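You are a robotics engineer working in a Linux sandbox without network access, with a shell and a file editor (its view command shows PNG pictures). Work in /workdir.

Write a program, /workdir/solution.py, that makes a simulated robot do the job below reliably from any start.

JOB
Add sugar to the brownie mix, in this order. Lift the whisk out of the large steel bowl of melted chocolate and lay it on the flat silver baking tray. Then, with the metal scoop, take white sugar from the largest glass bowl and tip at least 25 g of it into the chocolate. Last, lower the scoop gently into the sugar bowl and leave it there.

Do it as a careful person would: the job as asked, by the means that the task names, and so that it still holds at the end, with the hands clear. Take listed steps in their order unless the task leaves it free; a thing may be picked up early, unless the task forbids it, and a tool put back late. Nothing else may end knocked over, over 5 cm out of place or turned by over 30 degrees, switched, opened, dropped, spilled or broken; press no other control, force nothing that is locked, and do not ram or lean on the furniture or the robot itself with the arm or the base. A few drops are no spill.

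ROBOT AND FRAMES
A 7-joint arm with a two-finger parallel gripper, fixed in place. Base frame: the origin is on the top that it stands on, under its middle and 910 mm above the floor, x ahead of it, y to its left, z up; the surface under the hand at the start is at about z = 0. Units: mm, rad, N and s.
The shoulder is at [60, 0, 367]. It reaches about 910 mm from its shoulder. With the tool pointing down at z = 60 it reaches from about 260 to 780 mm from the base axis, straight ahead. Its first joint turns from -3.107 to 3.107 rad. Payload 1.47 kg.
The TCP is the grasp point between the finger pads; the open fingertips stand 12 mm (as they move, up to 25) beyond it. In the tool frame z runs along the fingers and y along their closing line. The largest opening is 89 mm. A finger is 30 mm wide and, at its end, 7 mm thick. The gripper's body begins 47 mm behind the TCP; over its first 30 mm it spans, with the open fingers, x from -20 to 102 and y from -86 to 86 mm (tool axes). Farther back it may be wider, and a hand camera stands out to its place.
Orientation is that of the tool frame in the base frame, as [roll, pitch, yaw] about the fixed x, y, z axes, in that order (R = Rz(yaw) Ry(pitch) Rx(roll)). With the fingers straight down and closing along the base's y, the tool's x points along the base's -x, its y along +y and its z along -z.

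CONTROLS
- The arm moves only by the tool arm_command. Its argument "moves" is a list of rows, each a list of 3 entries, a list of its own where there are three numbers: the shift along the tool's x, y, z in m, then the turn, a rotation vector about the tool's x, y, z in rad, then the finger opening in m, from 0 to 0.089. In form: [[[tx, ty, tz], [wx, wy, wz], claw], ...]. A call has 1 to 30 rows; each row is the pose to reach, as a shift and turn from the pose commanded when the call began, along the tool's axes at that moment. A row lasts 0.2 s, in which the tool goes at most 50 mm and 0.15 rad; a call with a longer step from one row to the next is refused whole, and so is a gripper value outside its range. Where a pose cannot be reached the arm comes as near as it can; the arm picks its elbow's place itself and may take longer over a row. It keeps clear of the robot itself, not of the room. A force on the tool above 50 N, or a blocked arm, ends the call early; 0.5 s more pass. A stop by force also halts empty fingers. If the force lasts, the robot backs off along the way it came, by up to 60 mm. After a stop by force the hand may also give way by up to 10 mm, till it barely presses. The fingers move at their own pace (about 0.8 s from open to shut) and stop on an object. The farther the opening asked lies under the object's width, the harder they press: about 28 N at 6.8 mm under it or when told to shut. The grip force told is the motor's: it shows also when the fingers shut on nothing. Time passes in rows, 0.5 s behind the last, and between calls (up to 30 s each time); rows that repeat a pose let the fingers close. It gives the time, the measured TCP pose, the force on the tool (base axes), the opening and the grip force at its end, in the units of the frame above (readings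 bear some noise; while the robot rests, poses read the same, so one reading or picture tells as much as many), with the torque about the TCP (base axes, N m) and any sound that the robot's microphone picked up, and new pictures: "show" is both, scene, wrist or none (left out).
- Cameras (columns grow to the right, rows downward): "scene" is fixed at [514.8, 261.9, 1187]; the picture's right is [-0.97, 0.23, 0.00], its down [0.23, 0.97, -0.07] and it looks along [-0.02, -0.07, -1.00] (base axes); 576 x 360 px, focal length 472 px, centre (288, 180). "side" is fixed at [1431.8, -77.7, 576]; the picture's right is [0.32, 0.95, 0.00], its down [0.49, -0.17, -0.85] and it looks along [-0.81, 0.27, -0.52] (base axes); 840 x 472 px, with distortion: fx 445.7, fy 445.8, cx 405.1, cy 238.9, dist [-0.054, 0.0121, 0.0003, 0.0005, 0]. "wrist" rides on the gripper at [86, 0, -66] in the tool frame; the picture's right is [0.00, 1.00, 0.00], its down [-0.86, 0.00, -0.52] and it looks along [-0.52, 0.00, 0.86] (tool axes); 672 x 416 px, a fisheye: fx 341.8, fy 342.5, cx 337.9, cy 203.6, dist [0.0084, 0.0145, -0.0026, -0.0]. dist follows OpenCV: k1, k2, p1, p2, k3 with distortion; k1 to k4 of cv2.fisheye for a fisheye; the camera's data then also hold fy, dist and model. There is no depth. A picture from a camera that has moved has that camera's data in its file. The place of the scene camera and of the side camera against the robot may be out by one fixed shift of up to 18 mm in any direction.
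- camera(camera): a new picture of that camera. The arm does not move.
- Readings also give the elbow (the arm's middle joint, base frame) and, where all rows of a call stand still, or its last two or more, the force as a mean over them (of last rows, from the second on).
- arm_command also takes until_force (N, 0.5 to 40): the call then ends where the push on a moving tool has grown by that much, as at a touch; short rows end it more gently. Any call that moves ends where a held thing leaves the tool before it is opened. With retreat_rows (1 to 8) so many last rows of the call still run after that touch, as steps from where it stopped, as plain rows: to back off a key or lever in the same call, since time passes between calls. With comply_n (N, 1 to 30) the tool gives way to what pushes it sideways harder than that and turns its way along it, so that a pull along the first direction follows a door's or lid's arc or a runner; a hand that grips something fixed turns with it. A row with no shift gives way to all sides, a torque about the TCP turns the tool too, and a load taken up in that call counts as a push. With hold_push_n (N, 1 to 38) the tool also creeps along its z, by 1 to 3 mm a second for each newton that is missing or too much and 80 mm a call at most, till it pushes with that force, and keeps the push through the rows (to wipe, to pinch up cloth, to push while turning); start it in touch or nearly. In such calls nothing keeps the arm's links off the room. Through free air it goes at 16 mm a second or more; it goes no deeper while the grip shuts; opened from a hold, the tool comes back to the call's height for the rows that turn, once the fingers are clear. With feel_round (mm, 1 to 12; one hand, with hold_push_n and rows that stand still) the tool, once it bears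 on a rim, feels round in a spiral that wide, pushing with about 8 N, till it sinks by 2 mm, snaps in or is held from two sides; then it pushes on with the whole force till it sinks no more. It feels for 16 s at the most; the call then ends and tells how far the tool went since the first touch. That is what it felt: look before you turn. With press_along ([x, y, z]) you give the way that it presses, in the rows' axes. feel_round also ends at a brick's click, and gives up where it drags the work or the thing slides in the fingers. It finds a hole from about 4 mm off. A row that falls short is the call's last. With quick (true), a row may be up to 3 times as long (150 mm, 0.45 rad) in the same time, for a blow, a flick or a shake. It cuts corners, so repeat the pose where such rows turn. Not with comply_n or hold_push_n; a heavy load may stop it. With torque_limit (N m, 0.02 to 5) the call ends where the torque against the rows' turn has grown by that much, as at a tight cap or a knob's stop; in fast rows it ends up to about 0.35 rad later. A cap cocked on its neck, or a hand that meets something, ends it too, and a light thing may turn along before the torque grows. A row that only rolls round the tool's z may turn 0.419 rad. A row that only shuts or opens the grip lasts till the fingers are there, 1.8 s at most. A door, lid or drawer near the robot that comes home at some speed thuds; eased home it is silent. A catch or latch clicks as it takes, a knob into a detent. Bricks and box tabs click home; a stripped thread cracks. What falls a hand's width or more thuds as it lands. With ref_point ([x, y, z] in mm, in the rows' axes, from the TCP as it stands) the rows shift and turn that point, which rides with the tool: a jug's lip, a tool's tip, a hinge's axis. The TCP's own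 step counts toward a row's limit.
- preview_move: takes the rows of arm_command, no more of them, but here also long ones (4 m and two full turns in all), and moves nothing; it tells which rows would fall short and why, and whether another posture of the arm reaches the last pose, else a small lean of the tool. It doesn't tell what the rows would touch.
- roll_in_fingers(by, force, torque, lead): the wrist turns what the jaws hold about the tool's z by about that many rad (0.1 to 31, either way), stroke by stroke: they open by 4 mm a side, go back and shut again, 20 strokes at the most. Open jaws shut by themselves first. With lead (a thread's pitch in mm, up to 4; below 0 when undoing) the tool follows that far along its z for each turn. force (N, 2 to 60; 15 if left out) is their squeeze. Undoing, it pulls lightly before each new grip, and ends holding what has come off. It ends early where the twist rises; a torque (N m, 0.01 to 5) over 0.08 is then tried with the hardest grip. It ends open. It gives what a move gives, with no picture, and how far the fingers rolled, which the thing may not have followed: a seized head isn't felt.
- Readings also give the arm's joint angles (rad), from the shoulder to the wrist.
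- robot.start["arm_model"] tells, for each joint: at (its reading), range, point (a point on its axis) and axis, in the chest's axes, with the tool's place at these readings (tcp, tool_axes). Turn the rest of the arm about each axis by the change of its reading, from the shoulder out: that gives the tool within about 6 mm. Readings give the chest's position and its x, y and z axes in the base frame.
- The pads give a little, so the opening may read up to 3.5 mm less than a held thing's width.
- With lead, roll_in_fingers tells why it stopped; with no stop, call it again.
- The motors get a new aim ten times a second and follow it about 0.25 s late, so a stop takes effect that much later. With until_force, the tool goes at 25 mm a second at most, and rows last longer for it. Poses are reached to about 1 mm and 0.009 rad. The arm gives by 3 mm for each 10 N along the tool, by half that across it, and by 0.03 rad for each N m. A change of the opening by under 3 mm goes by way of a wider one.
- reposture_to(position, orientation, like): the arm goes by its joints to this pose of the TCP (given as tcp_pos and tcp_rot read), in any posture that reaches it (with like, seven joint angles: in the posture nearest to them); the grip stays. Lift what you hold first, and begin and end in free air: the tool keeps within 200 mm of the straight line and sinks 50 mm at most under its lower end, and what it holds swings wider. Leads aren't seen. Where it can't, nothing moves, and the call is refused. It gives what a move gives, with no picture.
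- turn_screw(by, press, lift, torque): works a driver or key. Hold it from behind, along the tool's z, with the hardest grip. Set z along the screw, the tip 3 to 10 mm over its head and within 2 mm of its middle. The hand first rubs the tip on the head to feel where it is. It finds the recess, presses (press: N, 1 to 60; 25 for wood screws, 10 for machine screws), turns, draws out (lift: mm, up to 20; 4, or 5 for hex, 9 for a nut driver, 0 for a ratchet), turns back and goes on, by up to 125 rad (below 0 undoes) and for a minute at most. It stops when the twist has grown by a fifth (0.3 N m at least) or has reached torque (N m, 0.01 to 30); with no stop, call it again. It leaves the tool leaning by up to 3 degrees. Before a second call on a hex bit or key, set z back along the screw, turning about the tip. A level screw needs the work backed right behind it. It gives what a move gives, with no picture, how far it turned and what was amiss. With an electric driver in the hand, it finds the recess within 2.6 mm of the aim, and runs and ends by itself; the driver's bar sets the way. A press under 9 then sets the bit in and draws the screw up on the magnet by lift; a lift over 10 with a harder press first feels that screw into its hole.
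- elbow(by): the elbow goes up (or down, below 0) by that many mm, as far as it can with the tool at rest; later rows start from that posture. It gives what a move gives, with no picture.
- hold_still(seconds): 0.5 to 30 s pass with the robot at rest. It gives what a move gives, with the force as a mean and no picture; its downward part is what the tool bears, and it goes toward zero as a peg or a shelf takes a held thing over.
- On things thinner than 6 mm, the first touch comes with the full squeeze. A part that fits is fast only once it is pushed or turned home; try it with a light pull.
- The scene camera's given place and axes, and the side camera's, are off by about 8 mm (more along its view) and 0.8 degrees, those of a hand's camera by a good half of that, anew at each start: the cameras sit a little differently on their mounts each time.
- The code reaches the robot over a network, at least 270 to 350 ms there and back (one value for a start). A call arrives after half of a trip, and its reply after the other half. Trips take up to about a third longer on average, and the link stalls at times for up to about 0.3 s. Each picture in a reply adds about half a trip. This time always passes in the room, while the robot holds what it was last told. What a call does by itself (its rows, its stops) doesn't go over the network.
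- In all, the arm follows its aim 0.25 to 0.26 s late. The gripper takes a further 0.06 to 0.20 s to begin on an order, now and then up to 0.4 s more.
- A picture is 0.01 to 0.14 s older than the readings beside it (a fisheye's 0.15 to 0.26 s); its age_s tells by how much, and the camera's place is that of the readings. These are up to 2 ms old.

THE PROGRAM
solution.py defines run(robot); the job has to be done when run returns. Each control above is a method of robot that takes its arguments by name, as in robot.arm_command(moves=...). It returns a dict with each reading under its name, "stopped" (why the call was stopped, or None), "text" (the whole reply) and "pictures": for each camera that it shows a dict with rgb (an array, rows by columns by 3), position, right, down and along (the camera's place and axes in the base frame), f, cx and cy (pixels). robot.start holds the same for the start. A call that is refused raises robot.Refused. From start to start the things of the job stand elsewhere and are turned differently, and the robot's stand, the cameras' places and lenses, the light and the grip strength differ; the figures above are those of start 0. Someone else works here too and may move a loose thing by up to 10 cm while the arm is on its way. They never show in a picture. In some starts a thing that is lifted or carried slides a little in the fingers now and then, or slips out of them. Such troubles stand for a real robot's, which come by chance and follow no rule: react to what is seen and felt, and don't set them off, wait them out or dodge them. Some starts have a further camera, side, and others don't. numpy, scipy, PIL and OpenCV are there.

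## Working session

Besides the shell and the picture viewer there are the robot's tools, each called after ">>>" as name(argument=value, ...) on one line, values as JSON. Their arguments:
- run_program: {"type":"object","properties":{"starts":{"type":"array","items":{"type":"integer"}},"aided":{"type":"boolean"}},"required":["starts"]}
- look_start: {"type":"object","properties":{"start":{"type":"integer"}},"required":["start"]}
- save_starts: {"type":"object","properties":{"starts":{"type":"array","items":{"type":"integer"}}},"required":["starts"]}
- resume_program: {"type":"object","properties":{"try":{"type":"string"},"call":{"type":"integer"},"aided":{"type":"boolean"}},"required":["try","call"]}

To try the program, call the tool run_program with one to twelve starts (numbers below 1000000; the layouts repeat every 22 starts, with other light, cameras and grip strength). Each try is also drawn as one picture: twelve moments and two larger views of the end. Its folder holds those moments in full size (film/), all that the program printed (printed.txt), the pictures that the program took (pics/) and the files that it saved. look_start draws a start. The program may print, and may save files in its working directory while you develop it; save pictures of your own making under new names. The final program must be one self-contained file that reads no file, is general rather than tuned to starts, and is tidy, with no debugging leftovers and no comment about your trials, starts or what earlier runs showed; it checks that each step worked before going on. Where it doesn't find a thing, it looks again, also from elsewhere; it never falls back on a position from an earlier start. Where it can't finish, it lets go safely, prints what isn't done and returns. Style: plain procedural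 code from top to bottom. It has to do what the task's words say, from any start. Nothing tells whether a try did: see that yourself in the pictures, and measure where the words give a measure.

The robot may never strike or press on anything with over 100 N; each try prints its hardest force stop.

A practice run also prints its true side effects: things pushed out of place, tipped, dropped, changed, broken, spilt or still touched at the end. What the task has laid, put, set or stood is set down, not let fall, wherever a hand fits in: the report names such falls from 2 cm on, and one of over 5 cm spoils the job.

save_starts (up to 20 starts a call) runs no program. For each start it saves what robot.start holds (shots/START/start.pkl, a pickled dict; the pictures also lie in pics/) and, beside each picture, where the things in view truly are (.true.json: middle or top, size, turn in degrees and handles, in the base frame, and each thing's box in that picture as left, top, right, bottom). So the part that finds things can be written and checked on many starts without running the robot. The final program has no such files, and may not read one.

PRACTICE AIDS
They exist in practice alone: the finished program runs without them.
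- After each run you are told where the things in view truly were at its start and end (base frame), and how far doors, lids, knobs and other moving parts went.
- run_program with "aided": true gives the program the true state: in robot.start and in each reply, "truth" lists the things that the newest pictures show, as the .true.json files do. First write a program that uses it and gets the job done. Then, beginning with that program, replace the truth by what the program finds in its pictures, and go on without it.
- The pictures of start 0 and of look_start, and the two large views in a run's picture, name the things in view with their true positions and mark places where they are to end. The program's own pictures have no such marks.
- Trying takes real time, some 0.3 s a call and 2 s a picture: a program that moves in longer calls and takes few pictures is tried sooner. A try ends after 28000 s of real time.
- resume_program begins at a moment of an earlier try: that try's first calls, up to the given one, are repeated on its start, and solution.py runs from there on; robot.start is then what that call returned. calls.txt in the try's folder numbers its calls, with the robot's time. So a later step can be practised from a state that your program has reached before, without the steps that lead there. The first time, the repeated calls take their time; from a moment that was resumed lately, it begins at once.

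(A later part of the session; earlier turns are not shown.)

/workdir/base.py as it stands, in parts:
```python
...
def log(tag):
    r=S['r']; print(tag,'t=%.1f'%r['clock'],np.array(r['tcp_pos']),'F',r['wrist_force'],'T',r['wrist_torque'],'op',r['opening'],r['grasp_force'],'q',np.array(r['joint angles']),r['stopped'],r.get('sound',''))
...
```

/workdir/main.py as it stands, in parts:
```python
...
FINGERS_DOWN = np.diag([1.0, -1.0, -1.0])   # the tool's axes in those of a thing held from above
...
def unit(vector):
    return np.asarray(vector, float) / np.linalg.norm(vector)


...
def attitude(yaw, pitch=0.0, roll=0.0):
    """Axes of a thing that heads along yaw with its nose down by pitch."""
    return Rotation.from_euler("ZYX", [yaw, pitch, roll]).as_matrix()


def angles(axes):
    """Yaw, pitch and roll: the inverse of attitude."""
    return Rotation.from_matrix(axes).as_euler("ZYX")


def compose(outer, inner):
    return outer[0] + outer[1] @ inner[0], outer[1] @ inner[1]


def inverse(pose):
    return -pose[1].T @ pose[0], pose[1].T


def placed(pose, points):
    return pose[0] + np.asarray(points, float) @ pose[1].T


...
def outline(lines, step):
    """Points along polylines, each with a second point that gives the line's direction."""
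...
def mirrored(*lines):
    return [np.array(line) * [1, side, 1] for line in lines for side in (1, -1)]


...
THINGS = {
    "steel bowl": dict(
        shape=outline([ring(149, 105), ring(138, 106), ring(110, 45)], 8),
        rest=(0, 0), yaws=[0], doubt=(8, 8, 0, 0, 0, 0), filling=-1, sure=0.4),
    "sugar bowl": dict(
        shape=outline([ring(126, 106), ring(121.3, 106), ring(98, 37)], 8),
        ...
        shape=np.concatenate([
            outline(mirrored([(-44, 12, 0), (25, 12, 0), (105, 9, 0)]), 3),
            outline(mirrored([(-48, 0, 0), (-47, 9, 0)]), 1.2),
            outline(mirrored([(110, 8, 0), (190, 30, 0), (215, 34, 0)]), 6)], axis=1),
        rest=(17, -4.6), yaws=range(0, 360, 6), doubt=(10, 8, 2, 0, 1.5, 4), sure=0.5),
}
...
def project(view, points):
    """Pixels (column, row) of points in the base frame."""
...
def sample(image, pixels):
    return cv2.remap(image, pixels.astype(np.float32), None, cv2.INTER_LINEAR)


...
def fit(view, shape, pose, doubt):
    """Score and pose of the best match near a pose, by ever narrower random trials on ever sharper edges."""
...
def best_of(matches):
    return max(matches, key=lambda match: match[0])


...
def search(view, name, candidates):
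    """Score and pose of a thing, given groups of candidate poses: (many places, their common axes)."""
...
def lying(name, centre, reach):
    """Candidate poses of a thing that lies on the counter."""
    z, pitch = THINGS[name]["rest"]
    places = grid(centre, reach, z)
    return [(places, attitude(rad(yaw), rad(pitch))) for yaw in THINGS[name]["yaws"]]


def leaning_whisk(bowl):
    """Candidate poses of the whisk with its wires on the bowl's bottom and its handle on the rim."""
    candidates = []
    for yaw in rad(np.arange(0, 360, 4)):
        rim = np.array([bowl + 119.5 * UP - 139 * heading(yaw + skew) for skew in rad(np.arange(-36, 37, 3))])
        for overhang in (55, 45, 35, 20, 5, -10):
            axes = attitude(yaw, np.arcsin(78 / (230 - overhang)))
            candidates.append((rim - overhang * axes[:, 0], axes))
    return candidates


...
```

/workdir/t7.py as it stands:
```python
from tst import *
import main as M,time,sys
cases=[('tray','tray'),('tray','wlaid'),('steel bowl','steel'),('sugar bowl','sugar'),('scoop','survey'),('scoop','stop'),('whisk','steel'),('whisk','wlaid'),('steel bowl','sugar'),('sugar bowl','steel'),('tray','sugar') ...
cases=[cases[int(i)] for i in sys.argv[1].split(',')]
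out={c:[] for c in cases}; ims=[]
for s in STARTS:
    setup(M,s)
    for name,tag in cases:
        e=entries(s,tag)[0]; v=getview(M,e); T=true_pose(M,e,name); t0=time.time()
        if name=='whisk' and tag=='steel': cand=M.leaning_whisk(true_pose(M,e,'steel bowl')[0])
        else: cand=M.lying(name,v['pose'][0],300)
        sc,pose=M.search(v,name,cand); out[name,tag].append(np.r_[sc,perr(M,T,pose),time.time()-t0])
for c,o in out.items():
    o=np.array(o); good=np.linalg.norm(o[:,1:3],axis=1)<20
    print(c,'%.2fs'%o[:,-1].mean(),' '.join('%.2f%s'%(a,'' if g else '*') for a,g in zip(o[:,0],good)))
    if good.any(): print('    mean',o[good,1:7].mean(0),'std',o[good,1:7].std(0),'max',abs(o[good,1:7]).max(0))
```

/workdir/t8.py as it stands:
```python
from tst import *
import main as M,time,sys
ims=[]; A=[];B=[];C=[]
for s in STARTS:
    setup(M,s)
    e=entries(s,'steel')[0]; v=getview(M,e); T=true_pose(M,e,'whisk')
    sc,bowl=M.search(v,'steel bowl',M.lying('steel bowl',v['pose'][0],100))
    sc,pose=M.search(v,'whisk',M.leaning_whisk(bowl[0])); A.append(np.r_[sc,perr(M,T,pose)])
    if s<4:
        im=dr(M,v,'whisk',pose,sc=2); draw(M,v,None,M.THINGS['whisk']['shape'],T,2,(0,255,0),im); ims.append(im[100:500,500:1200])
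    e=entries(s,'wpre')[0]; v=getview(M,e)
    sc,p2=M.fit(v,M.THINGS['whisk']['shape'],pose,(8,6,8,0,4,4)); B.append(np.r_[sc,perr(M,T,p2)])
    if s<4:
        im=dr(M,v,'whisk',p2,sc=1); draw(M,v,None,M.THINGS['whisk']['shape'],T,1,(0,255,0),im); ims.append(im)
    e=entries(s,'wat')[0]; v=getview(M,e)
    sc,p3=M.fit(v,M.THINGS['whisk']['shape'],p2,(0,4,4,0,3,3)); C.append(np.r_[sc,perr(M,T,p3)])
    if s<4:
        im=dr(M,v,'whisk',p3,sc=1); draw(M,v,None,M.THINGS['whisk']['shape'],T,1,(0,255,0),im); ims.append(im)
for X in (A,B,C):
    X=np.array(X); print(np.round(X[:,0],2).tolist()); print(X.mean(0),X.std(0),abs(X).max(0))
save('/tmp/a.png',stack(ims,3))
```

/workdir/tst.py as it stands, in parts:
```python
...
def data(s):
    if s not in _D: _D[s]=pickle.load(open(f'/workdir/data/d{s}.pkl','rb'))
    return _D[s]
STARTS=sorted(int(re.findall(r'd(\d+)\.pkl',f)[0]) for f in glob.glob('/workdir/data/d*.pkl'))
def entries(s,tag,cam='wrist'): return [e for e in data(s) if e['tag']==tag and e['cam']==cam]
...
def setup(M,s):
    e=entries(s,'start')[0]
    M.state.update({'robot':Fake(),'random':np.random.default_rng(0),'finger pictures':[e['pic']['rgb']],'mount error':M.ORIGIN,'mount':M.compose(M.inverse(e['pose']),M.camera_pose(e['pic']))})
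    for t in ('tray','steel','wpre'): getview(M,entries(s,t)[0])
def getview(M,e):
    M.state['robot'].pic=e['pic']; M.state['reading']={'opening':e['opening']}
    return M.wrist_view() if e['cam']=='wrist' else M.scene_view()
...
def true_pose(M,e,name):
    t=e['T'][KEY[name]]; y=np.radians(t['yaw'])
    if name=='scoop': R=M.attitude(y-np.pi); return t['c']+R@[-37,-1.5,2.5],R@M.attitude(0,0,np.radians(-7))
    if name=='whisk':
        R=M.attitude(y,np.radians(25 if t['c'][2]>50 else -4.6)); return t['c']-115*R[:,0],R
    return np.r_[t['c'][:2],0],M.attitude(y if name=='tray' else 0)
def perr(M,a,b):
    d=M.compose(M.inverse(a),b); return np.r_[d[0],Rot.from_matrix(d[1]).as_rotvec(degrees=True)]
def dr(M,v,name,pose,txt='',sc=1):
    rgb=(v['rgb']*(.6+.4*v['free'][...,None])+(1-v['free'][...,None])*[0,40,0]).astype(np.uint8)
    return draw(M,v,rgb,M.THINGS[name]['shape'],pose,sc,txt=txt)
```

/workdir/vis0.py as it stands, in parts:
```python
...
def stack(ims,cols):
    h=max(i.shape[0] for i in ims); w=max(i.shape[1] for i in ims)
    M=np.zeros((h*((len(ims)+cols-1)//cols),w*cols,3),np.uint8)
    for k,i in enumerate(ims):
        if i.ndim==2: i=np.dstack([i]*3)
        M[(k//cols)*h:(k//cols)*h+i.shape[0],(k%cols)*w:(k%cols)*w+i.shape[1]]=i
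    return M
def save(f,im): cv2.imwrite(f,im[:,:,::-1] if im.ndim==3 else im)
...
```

View /tmp/a.png

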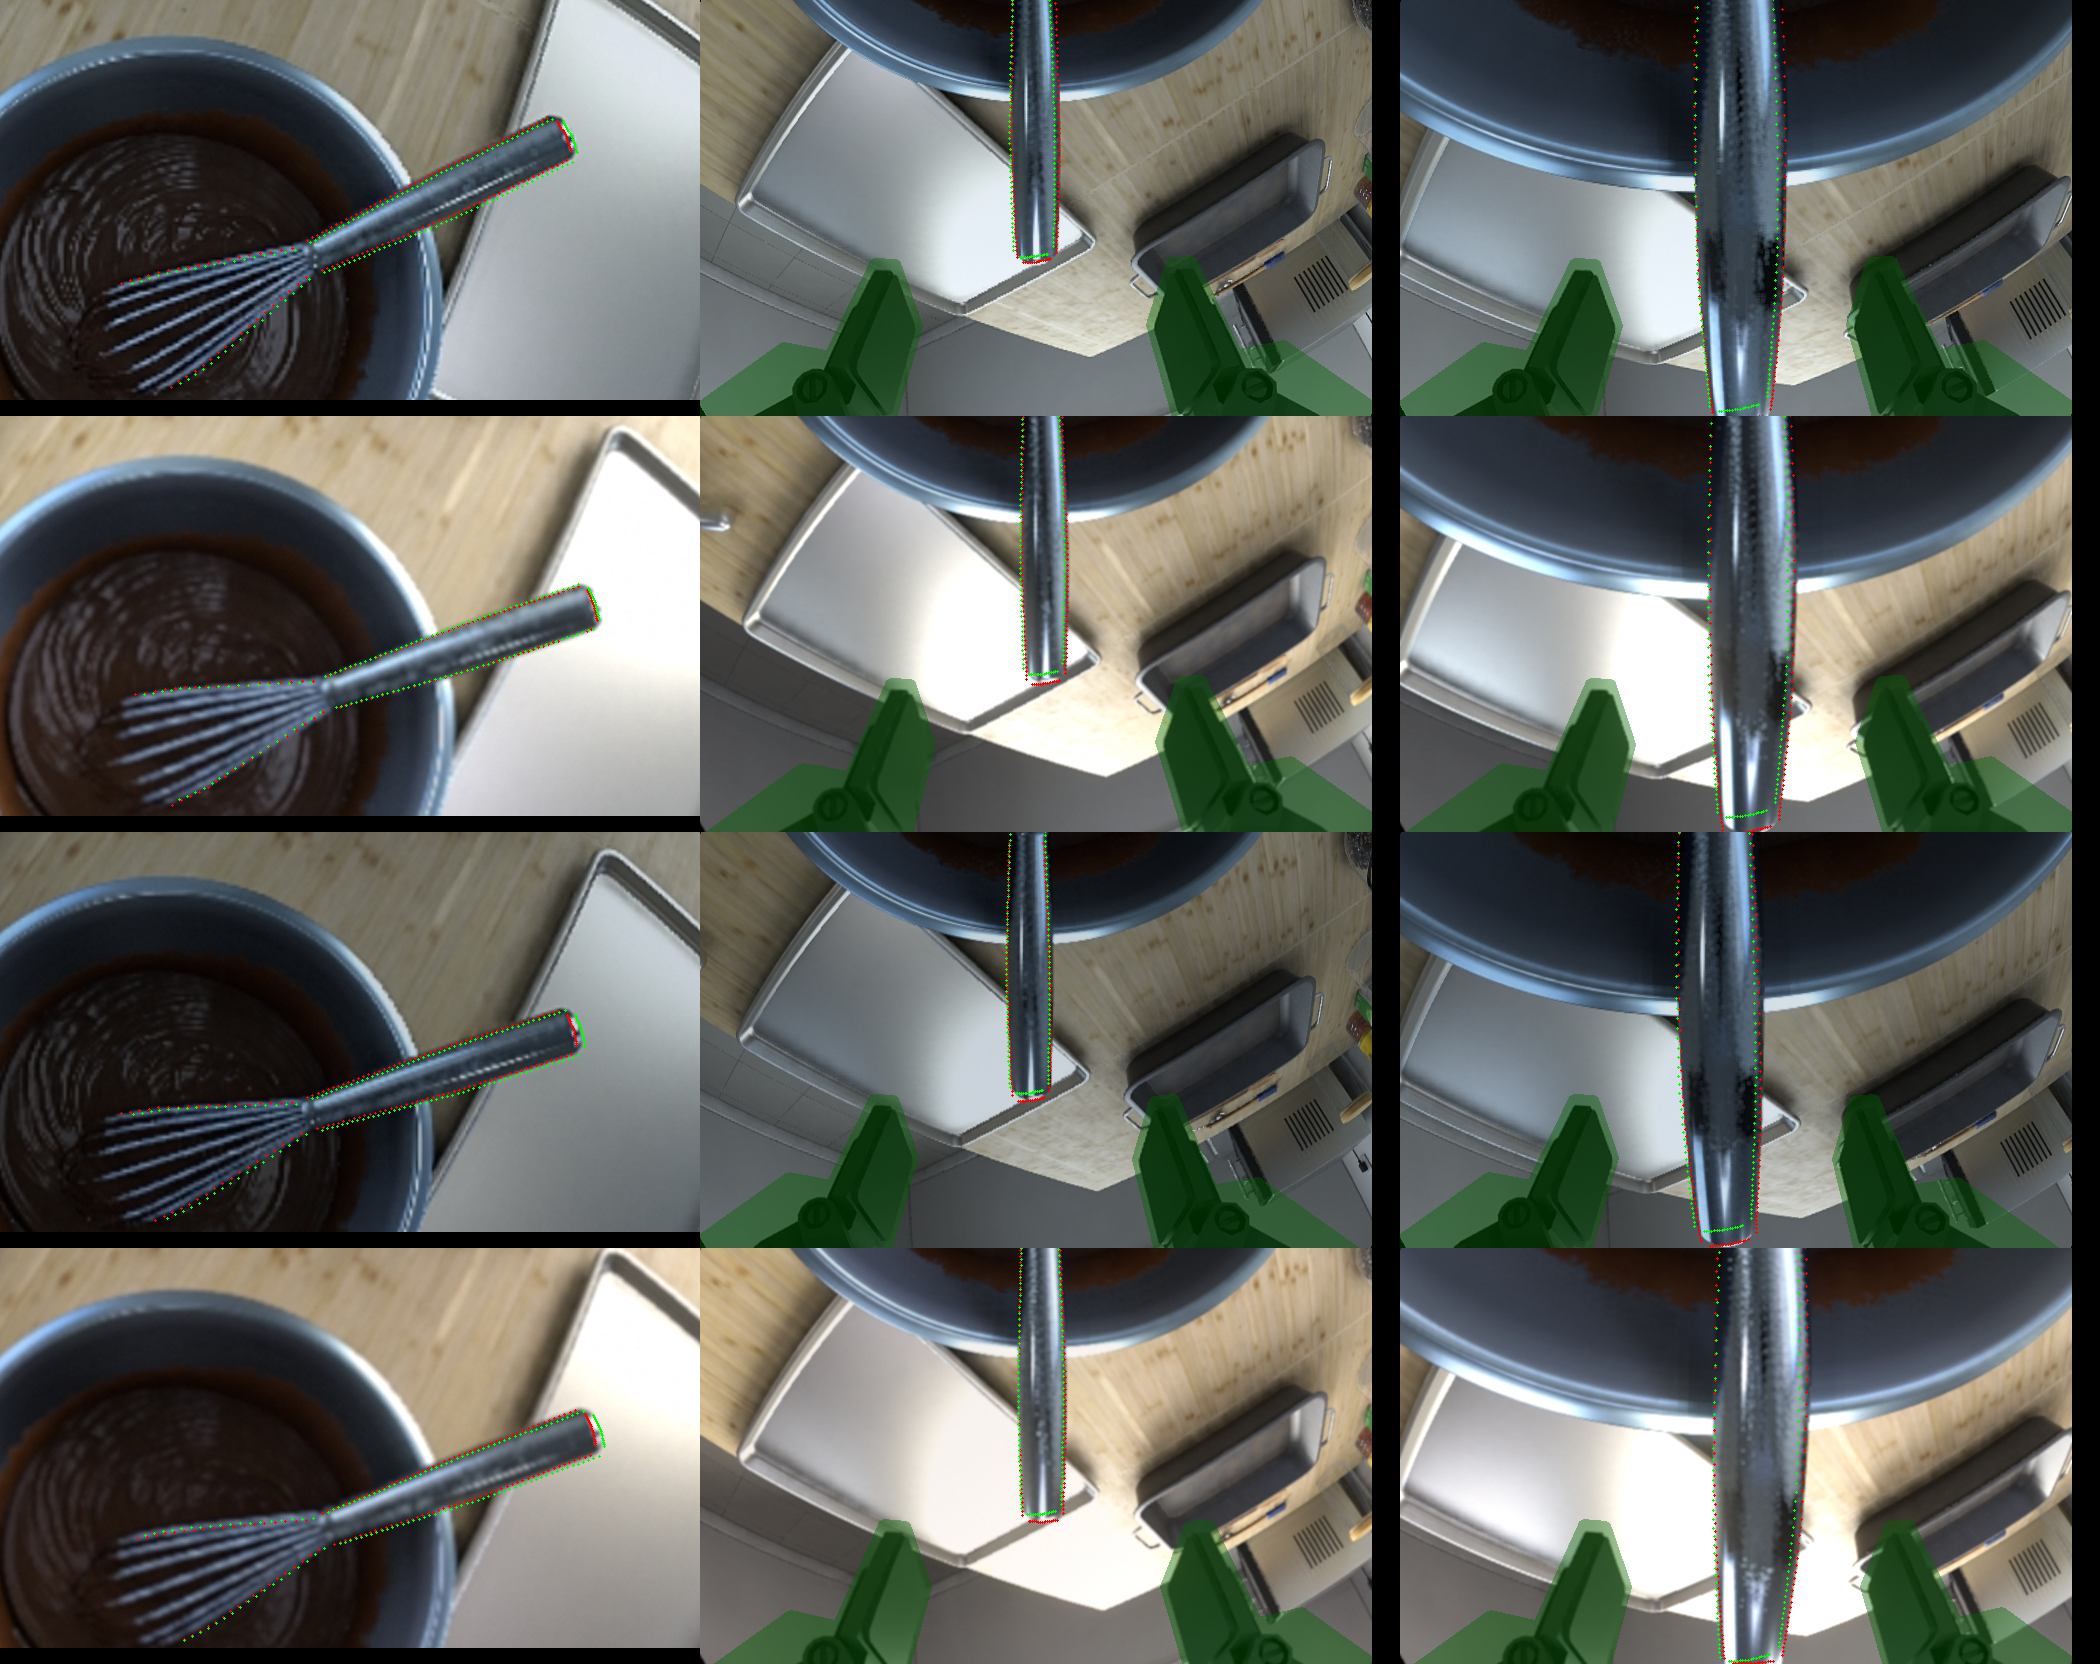

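```bash
cd /workdir; cat > t9.py <<'E'
from tst import *
import main as M,time,sys
ims=[]
for tag,rng in (('wpre',(-70,110)),('wat',(-70,110)),('steel',(-70,290)),('wlaid',(-70,290))):
  acc=[]
  for s in STARTS:
    if tag=='wlaid' and s in (11,15): continue
    setup(M,s)
    e=entries(s,tag)[0]; v=getview(M,e); T=true_pose(M,e,'whisk')
    a=T[1][:,0]; y=M.unit(np.cross(v['pose'][0]-T[0],a))
    res=.2 if rng[1]<200 else .4
    U,V=np.meshgrid(np.arange(*rng,res),np.arange(-100*res,100*res,res))
    P=T[0]+U[...,None]*a+V[...,None]*y
    im=M.sample(v['rgb'],M.project(v,P)).astype(float)
    g=np.abs(np.gradient(np.log(cv2.GaussianBlur(im.mean(2),(0,0),1.5)+20),axis=0))
    acc.append(im)
    if s in (0,5):
        o=im.astype(np.uint8).copy()
        for u in range(rng[0],rng[1],10):
            x=int((u-rng[0])/res); cv2.line(o,(x,0),(x,10),(255,0,0)); 
            if u%20==0: cv2.putText(o,str(u),(x,22),0,.35,(255,255,0),1)
        for w in (-15,-10,10,15): o[int(100+w/res),::6]=(0,255,0)
        ims.append(o)
save('/tmp/a.png',stack(ims,2))
E
python t9.py
```

```text
(no output)
```

View /tmp/a.png

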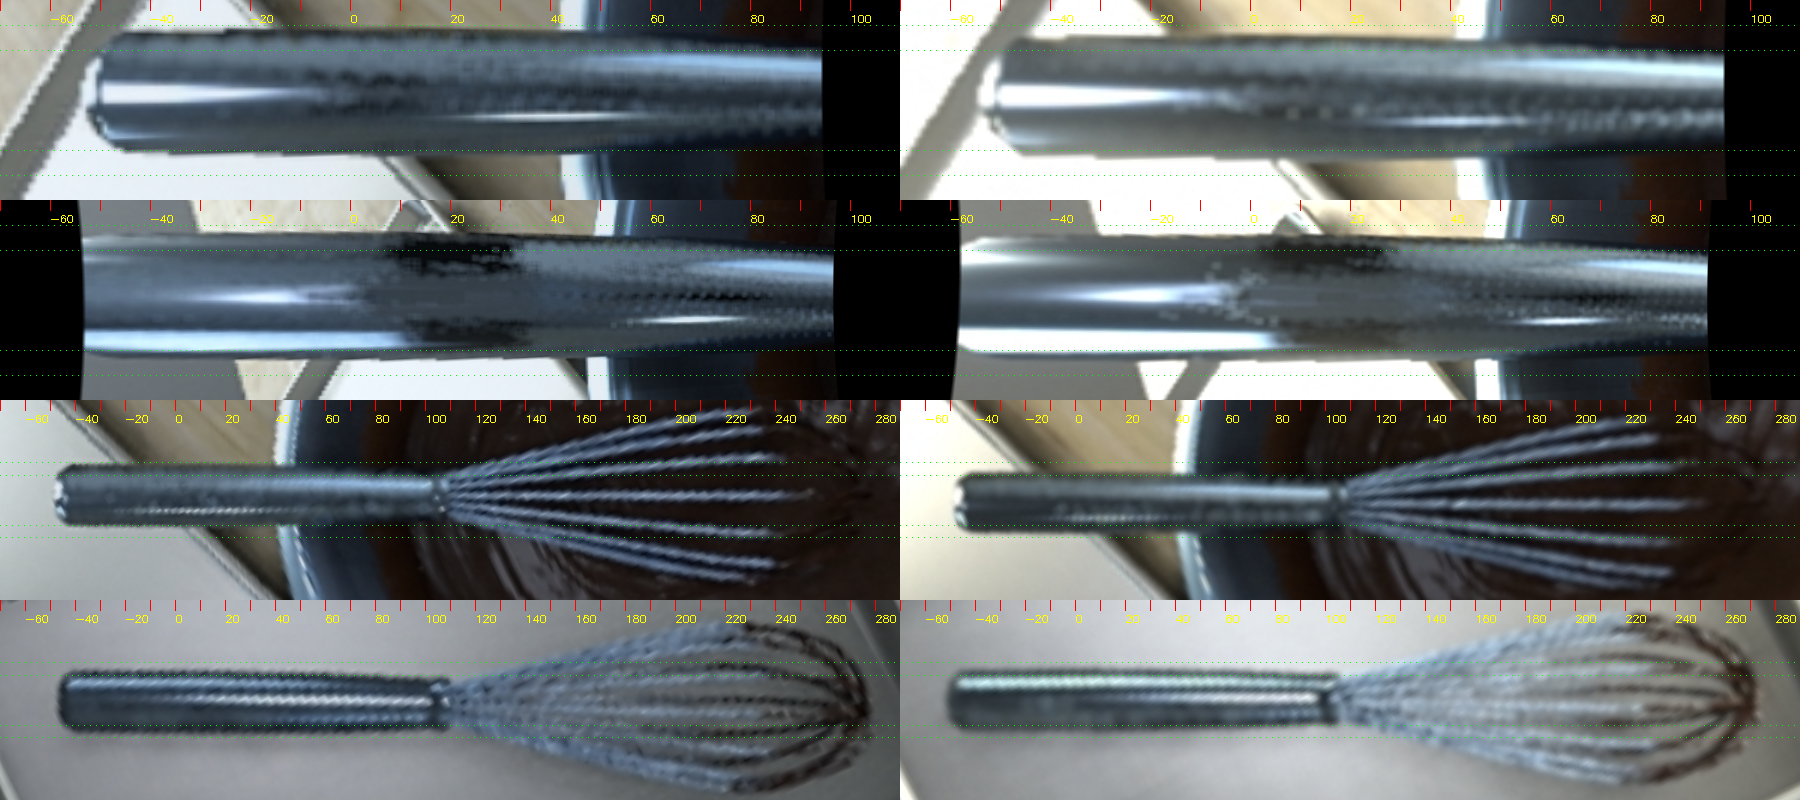

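```bash
cd /workdir; python - <<'E'
s=open('main.py').read()
s=s.replace("outline(mirrored([(-44, 12, 0), (25, 12, 0), (105, 9, 0)]), 3)","outline(mirrored([(-42, 12.3, 0), (35, 12.4, 0), (70, 11, 0), (102, 8.5, 0)]), 3)")
s=s.replace("outline(mirrored([(-48, 0, 0), (-47, 9, 0)]), 1.2)","outline(mirrored([(-47, 0, 0), (-46, 9, 0)]), 1.2)")
s=s.replace("doubt=(10, 8, 2, 0, 1.5, 4), sure=0.5)","doubt=(8, 8, 0, 0, 0, 4), sure=0.55)")
s=s.replace("for overhang in (55, 45, 35, 20, 5, -10):","for overhang in range(-10, 61, 7):")
open('main.py','w').write(s)
s=open('t8.py').read()
s=s.replace("pose,(8,6,8,0,4,4))","pose,(5,5,3,0,1.5,3))").replace("(0,4,4,0,3,3)","(0,3,3,0,2,2)")
open('t8.py','w').write(s)
E
python t8.py; python t7.py 7,12
```

```text
[0.71, 0.63, 0.67, 0.59, 0.64, 0.67, 0.66, 0.69, 0.67, 0.64, 0.68, 0.69, 0.64, 0.67, 0.65, 0.7]
[ 0.7  0.3 -0.  -4.  -3.4 -3.7 -0.1] [0.  2.4 1.3 1.8 3.9 2.8 0.4] [0.7 4.6 2.6 6.3 9.  6.  0.8]
[0.77, 0.68, 0.68, 0.67, 0.7, 0.71, 0.75, 0.72, 0.68, 0.71, 0.66, 0.73, 0.7, 0.74, 0.74, 0.75]
[ 0.7 -9.  -1.2 -1.6 -3.4 -4.2  1. ] [0.  2.5 0.5 1.7 3.9 2.8 0.8] [ 0.8 13.5  2.2  5.6  9.   8.3  2.2]
[0.7, 0.61, 0.67, 0.65, 0.73, 0.64, 0.73, 0.63, 0.75, 0.68, 0.71, 0.74, 0.77, 0.77, 0.74, 0.75]
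[ 0.7 -9.1 -1.2  0.6 -3.5  0.5  0. ] [0.  2.6 0.8 1.4 3.9 3.2 1. ] [ 0.8 13.9  2.9  3.5  9.   6.6  2.3]
('whisk', 'wlaid') 1.09s 0.89 0.78 0.83 0.84 0.84 0.86 0.85 0.86 0.87 0.87 0.85 0.50* 0.86 0.75 0.74 0.50*
    mean [-2.6  1.  -2.5 -0.1  0.  -0.1] std [2.1 2.3 0.6 0.  0.  0.4] max [8.4 6.2 4.  0.2 0.  0.8]
('whisk', 'sugar') 1.11s 0.52* 0.50* 0.44* 0.44* 0.49* 0.51* 0.56* 0.50* 0.53* 0.59* 0.50* 0.54* 0.47* 0.54* 0.53* 0.50*
```

```bash
cd /workdir; cat > t10.py <<'E'
from tst import *
import main as M,time,sys
ims=[]; R={}
sh=M.THINGS['scoop']['shape']
for s in STARTS:
    setup(M,s)
    e=entries(s,'survey')[0]; v=getview(M,e)
    sc,pose=M.search(v,'scoop',M.lying('scoop',v['pose'][0],200))
    line=''
    for e in data(s):
        if e['cam']!='wrist' or e['tag'] not in('stop','spre','sat'): continue
        v=getview(M,e); T=true_pose(M,e,'scoop')
        if e['tag']=='stop': sc,pose=M.search(v,'scoop',M.lying('scoop',v['pose'][0],150))
        else: sc,pose=M.fit(v,sh,pose,(3,3,0,5,0,2))
        er=perr(M,T,pose)
        if np.linalg.norm(er[:3])<15: R.setdefault(e['tag'],[]).append(np.r_[sc,er])
        else: print(s,e['tag'],'MOVED score',sc,er)
        if s in (0,5) and e['tag']!='stop': ims.append(dr(M,v,'scoop',pose,'%d %s %.2f'%(s,e['tag'],sc)))
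    hold=M.compose(M.inverse(v['tool']),pose); hold=(np.array([-1,0,hold[0][2]]),hold[1])
    for tag in ('slift','hsugar','mid','hsteel'):
        e=entries(s,tag)[0]; v=getview(M,e)
        if e['opening']<5: continue
        t0=time.time()
        sc,pose=M.best_of(M.fit(v,sh,M.compose(M.compose(v['tool'],hold),(np.zeros(3),M.attitude(0,np.radians(p),0))),(3,1.5,3,6,5,2)) for p in (0,10))
        hold=M.compose(M.inverse(v['tool']),pose)
        c=M.placed(pose,[37,1.5,-2.5]); t=e['T']['scoop']
        tilt=np.degrees(np.arccos((pose[1]@M.attitude(0,0,np.radians(7)))[2,2]))
        print(s,tag,'%.2f'%sc,hold[0],np.degrees(M.angles(M.FINGERS_DOWN@hold[1])),'centre err',pose[1].T@(c-t['c']),'tilt %.0f'%tilt,t['tilt'],'%.1fs'%(time.time()-t0)) if s in(0,1,2,5,7,9) else 0
        R.setdefault(tag,[]).append(np.r_[sc,pose[1].T@(c-t['c']),tilt-t['tilt']])
        if s in (0,5) and tag in('slift','hsugar','hsteel'): ims.append(dr(M,v,'scoop',pose,'%d %s %.2f'%(s,tag,sc)))
for k,X in R.items():
    X=np.array(X); print(k,'min score %.2f'%X[:,0].min(),X.mean(0),X.std(0),abs(X).max(0))
save('/tmp/a.png',stack(ims,3))
E
python t10.py
```

```text
0 spre MOVED score 0.10279474872567824 [-51.2  20.5   2.   -5.6   0.4  -2.2]
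0 slift 0.77 [0.2 0.  3.8] [ 0.9 -0.1 -9.3] centre err [1.4 0.8 0.6] tilt 2 1 0.1s
0 hsugar 0.87 [-0.1  0.2  3.5] [ 1.2  0.2 -9.5] centre err [-0.2 -1.1  1. ] tilt 3 1 0.1s
0 mid 0.78 [0.1 0.1 3.5] [ 1.   0.4 -9. ] centre err [ 0.4 -0.8  0.3] tilt 2 1 0.1s
0 hsteel 0.88 [0.2 0.  3.6] [ 0.9  0.2 -9. ] centre err [ 1.3 -1.1  0.5] tilt 2 1 0.1s
1 slift 0.74 [-0.  -0.4  3.7] [  1.1   0.6 -12.8] centre err [ 0.2 -0.8  0.2] tilt 6 4 0.1s
1 hsugar 0.79 [ 1.  -0.2  3.1] [  1.4   0.9 -13. ] centre err [ 1.  -2.8  0.1] tilt 6 4 0.1sTraceback (most recent call last):
  File "/workdir/t10.py", line 21, in <module>
    e=entries(s,tag)[0]; v=getview(M,e)
      ~~~~~~~~~~~~~~^^^
IndexError: list index out of range
```

View /tmp/a.png

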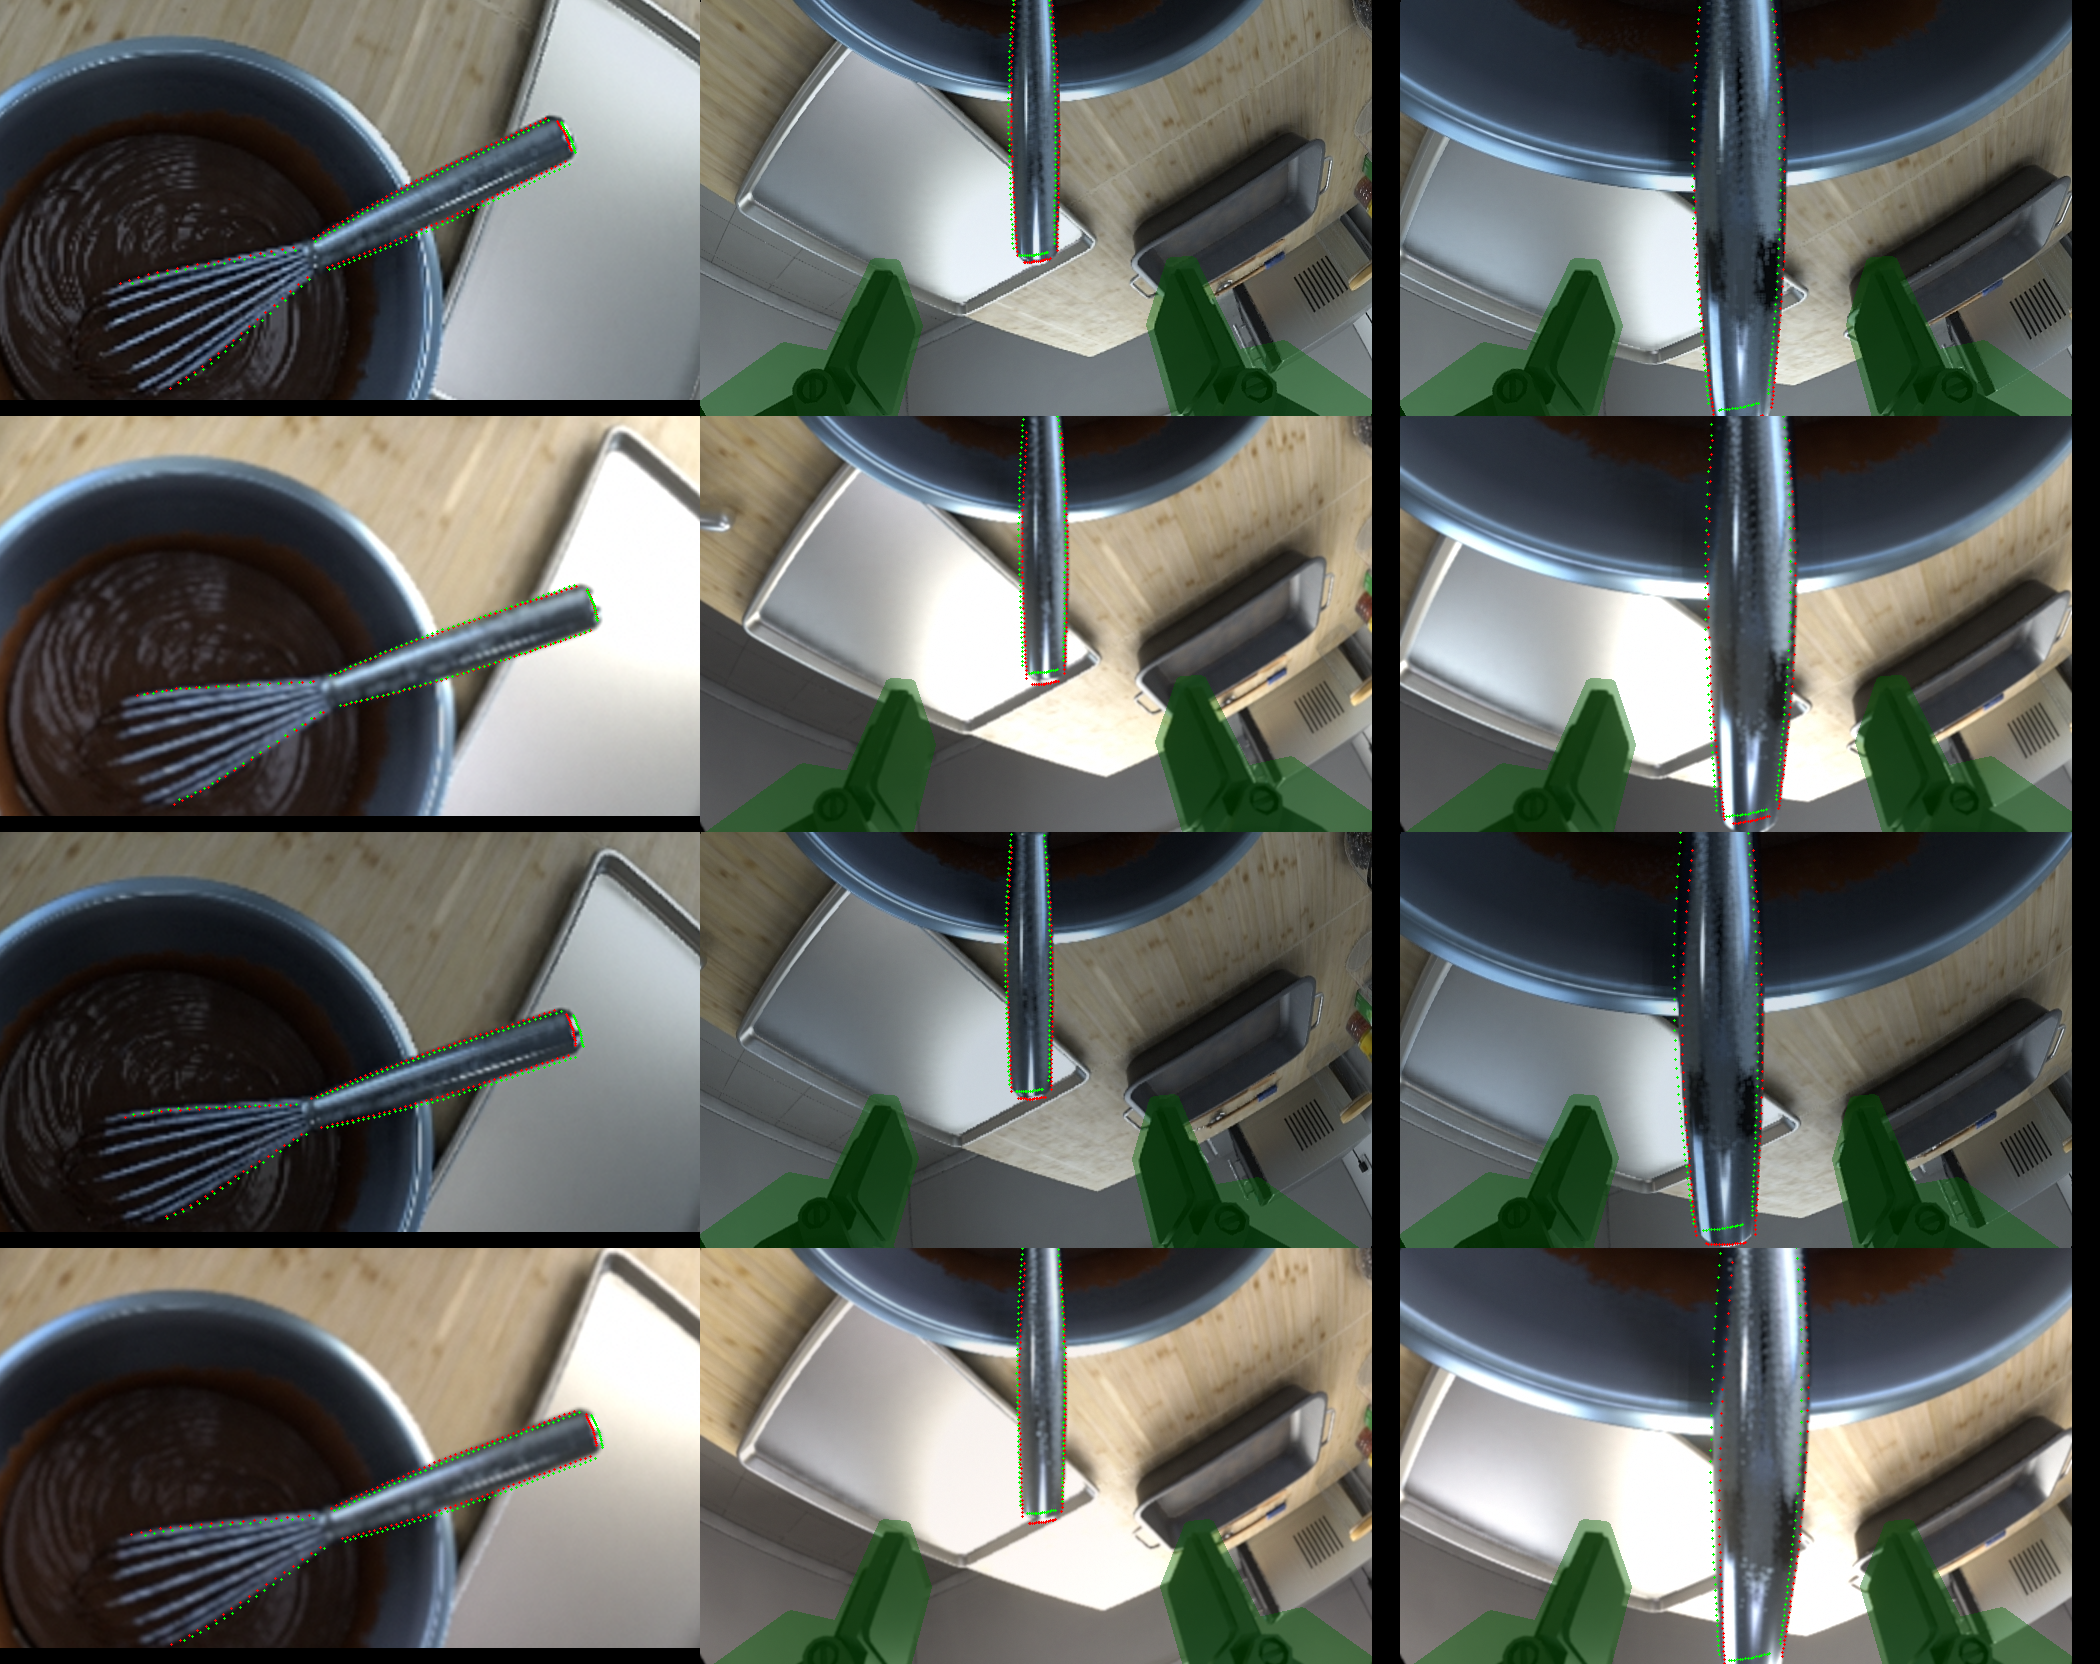

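```bash
cd /workdir; sed -i "s/        e=entries(s,tag)\[0\]; v=getview(M,e)\$/        if not entries(s,tag): continue\n        e=entries(s,tag)[0]; v=getview(M,e)/; s/if s in(0,1,2,5,7,9) else 0/if s in(5,7) else 0/; s/stack(ims,3))/cv2.resize(stack(ims,4),None,fx=.6,fy=.6,interpolation=cv2.INTER_AREA))/" t10.py; python t10.py
```

```text
0 spre MOVED score 0.10279474872567824 [-51.2  20.5   2.   -5.6   0.4  -2.2]
5 slift 0.77 [ 0.5 -0.4  3.1] [  1.1   0.5 -10.9] centre err [-0.  -0.8  0.9] tilt 4 1 0.1s
5 hsugar 0.88 [ 0.9 -0.3  2.8] [ 0.8  1.1 -6.3] centre err [ 0.4 -0.7  0.2] tilt nan 4 0.1s
5 hsteel 0.88 [3.1 0.1 3.7] [0.1 8.7 1.5] centre err [-0.5 -0.7  1.5] tilt 12 13 0.1s
7 slift 0.72 [ 1.1 -0.1  2.7] [  0.9   0.9 -11.6] centre err [-0.6 -1.2 -0.1] tilt 5 4 0.1s
7 hsugar 0.87 [ 1.  -0.2  2.8] [  1.5   0.4 -13.9] centre err [ 0.1 -0.   0.6] tilt 7 4 0.1s
7 mid 0.63 [-0.5 -0.3  3.6] [  1.4  -0.3 -14. ] centre err [-1.2 -0.5  0.2] tilt 7 4 0.1s
7 hsteel 0.75 [ 0.9 -0.5  3. ] [  1.5  -0.2 -15.3] centre err [0.1 0.1 0.7] tilt 8 4 0.1s
12 spre MOVED score 0.015414482993059336 [ 54.1  75.9   9.2  -8.7   2.7 -14.6]
14 spre MOVED score 0.09359586632617566 [-67.9  -0.6   0.1 -11.7  -0.1  -0. ]
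stop min score 0.69 [ 0.7 -0.5  0.5  0.1 -0.9  0.1  0.1] [0.  1.2 1.  0.1 1.3 0.4 0.3] [0.8 3.3 2.1 0.3 2.8 0.9 0.6]
spre min score 0.63 [ 0.7 -1.2 -0.1  0.1  1.   0.1  0. ] [0.  0.8 0.9 0.1 1.7 0.5 0.3] [0.8 3.2 1.9 0.3 3.6 0.9 0.4]
sat min score 0.66 [ 0.8 -1.  -0.5  0.1 -1.6  0.1 -0.1] [0.1 0.9 0.9 0.1 1.8 0.5 0.4] [0.8 2.6 1.7 0.3 5.7 0.9 0.7]
slift min score 0.69 [ 0.8 -0.1 -0.9  0.3  1.6] [0.  0.9 0.9 0.6 1. ] [0.8 2.  1.9 1.2 4.1]
hsugar min score 0.76 [ 0.9  0.1 -0.9  0.5  nan] [0.  0.8 1.  0.6 nan] [0.9 1.7 2.8 1.6 nan]
mid min score 0.63 [ 0.8 -0.5 -0.9  0.3  1.5] [0.1 0.9 1.  0.7 2. ] [0.9 1.5 2.5 1.3 3.9]
hsteel min score 0.75 [ 0.9  0.4 -1.   0.5  1.1] [0.  1.1 1.  0.7 2.4] [0.9 2.3 2.6 1.5 4.3]/workdir/t10.py:28: RuntimeWarning: invalid value encountered in arccos
  tilt=np.degrees(np.arccos((pose[1]@M.attitude(0,0,np.radians(7)))[2,2]))
```

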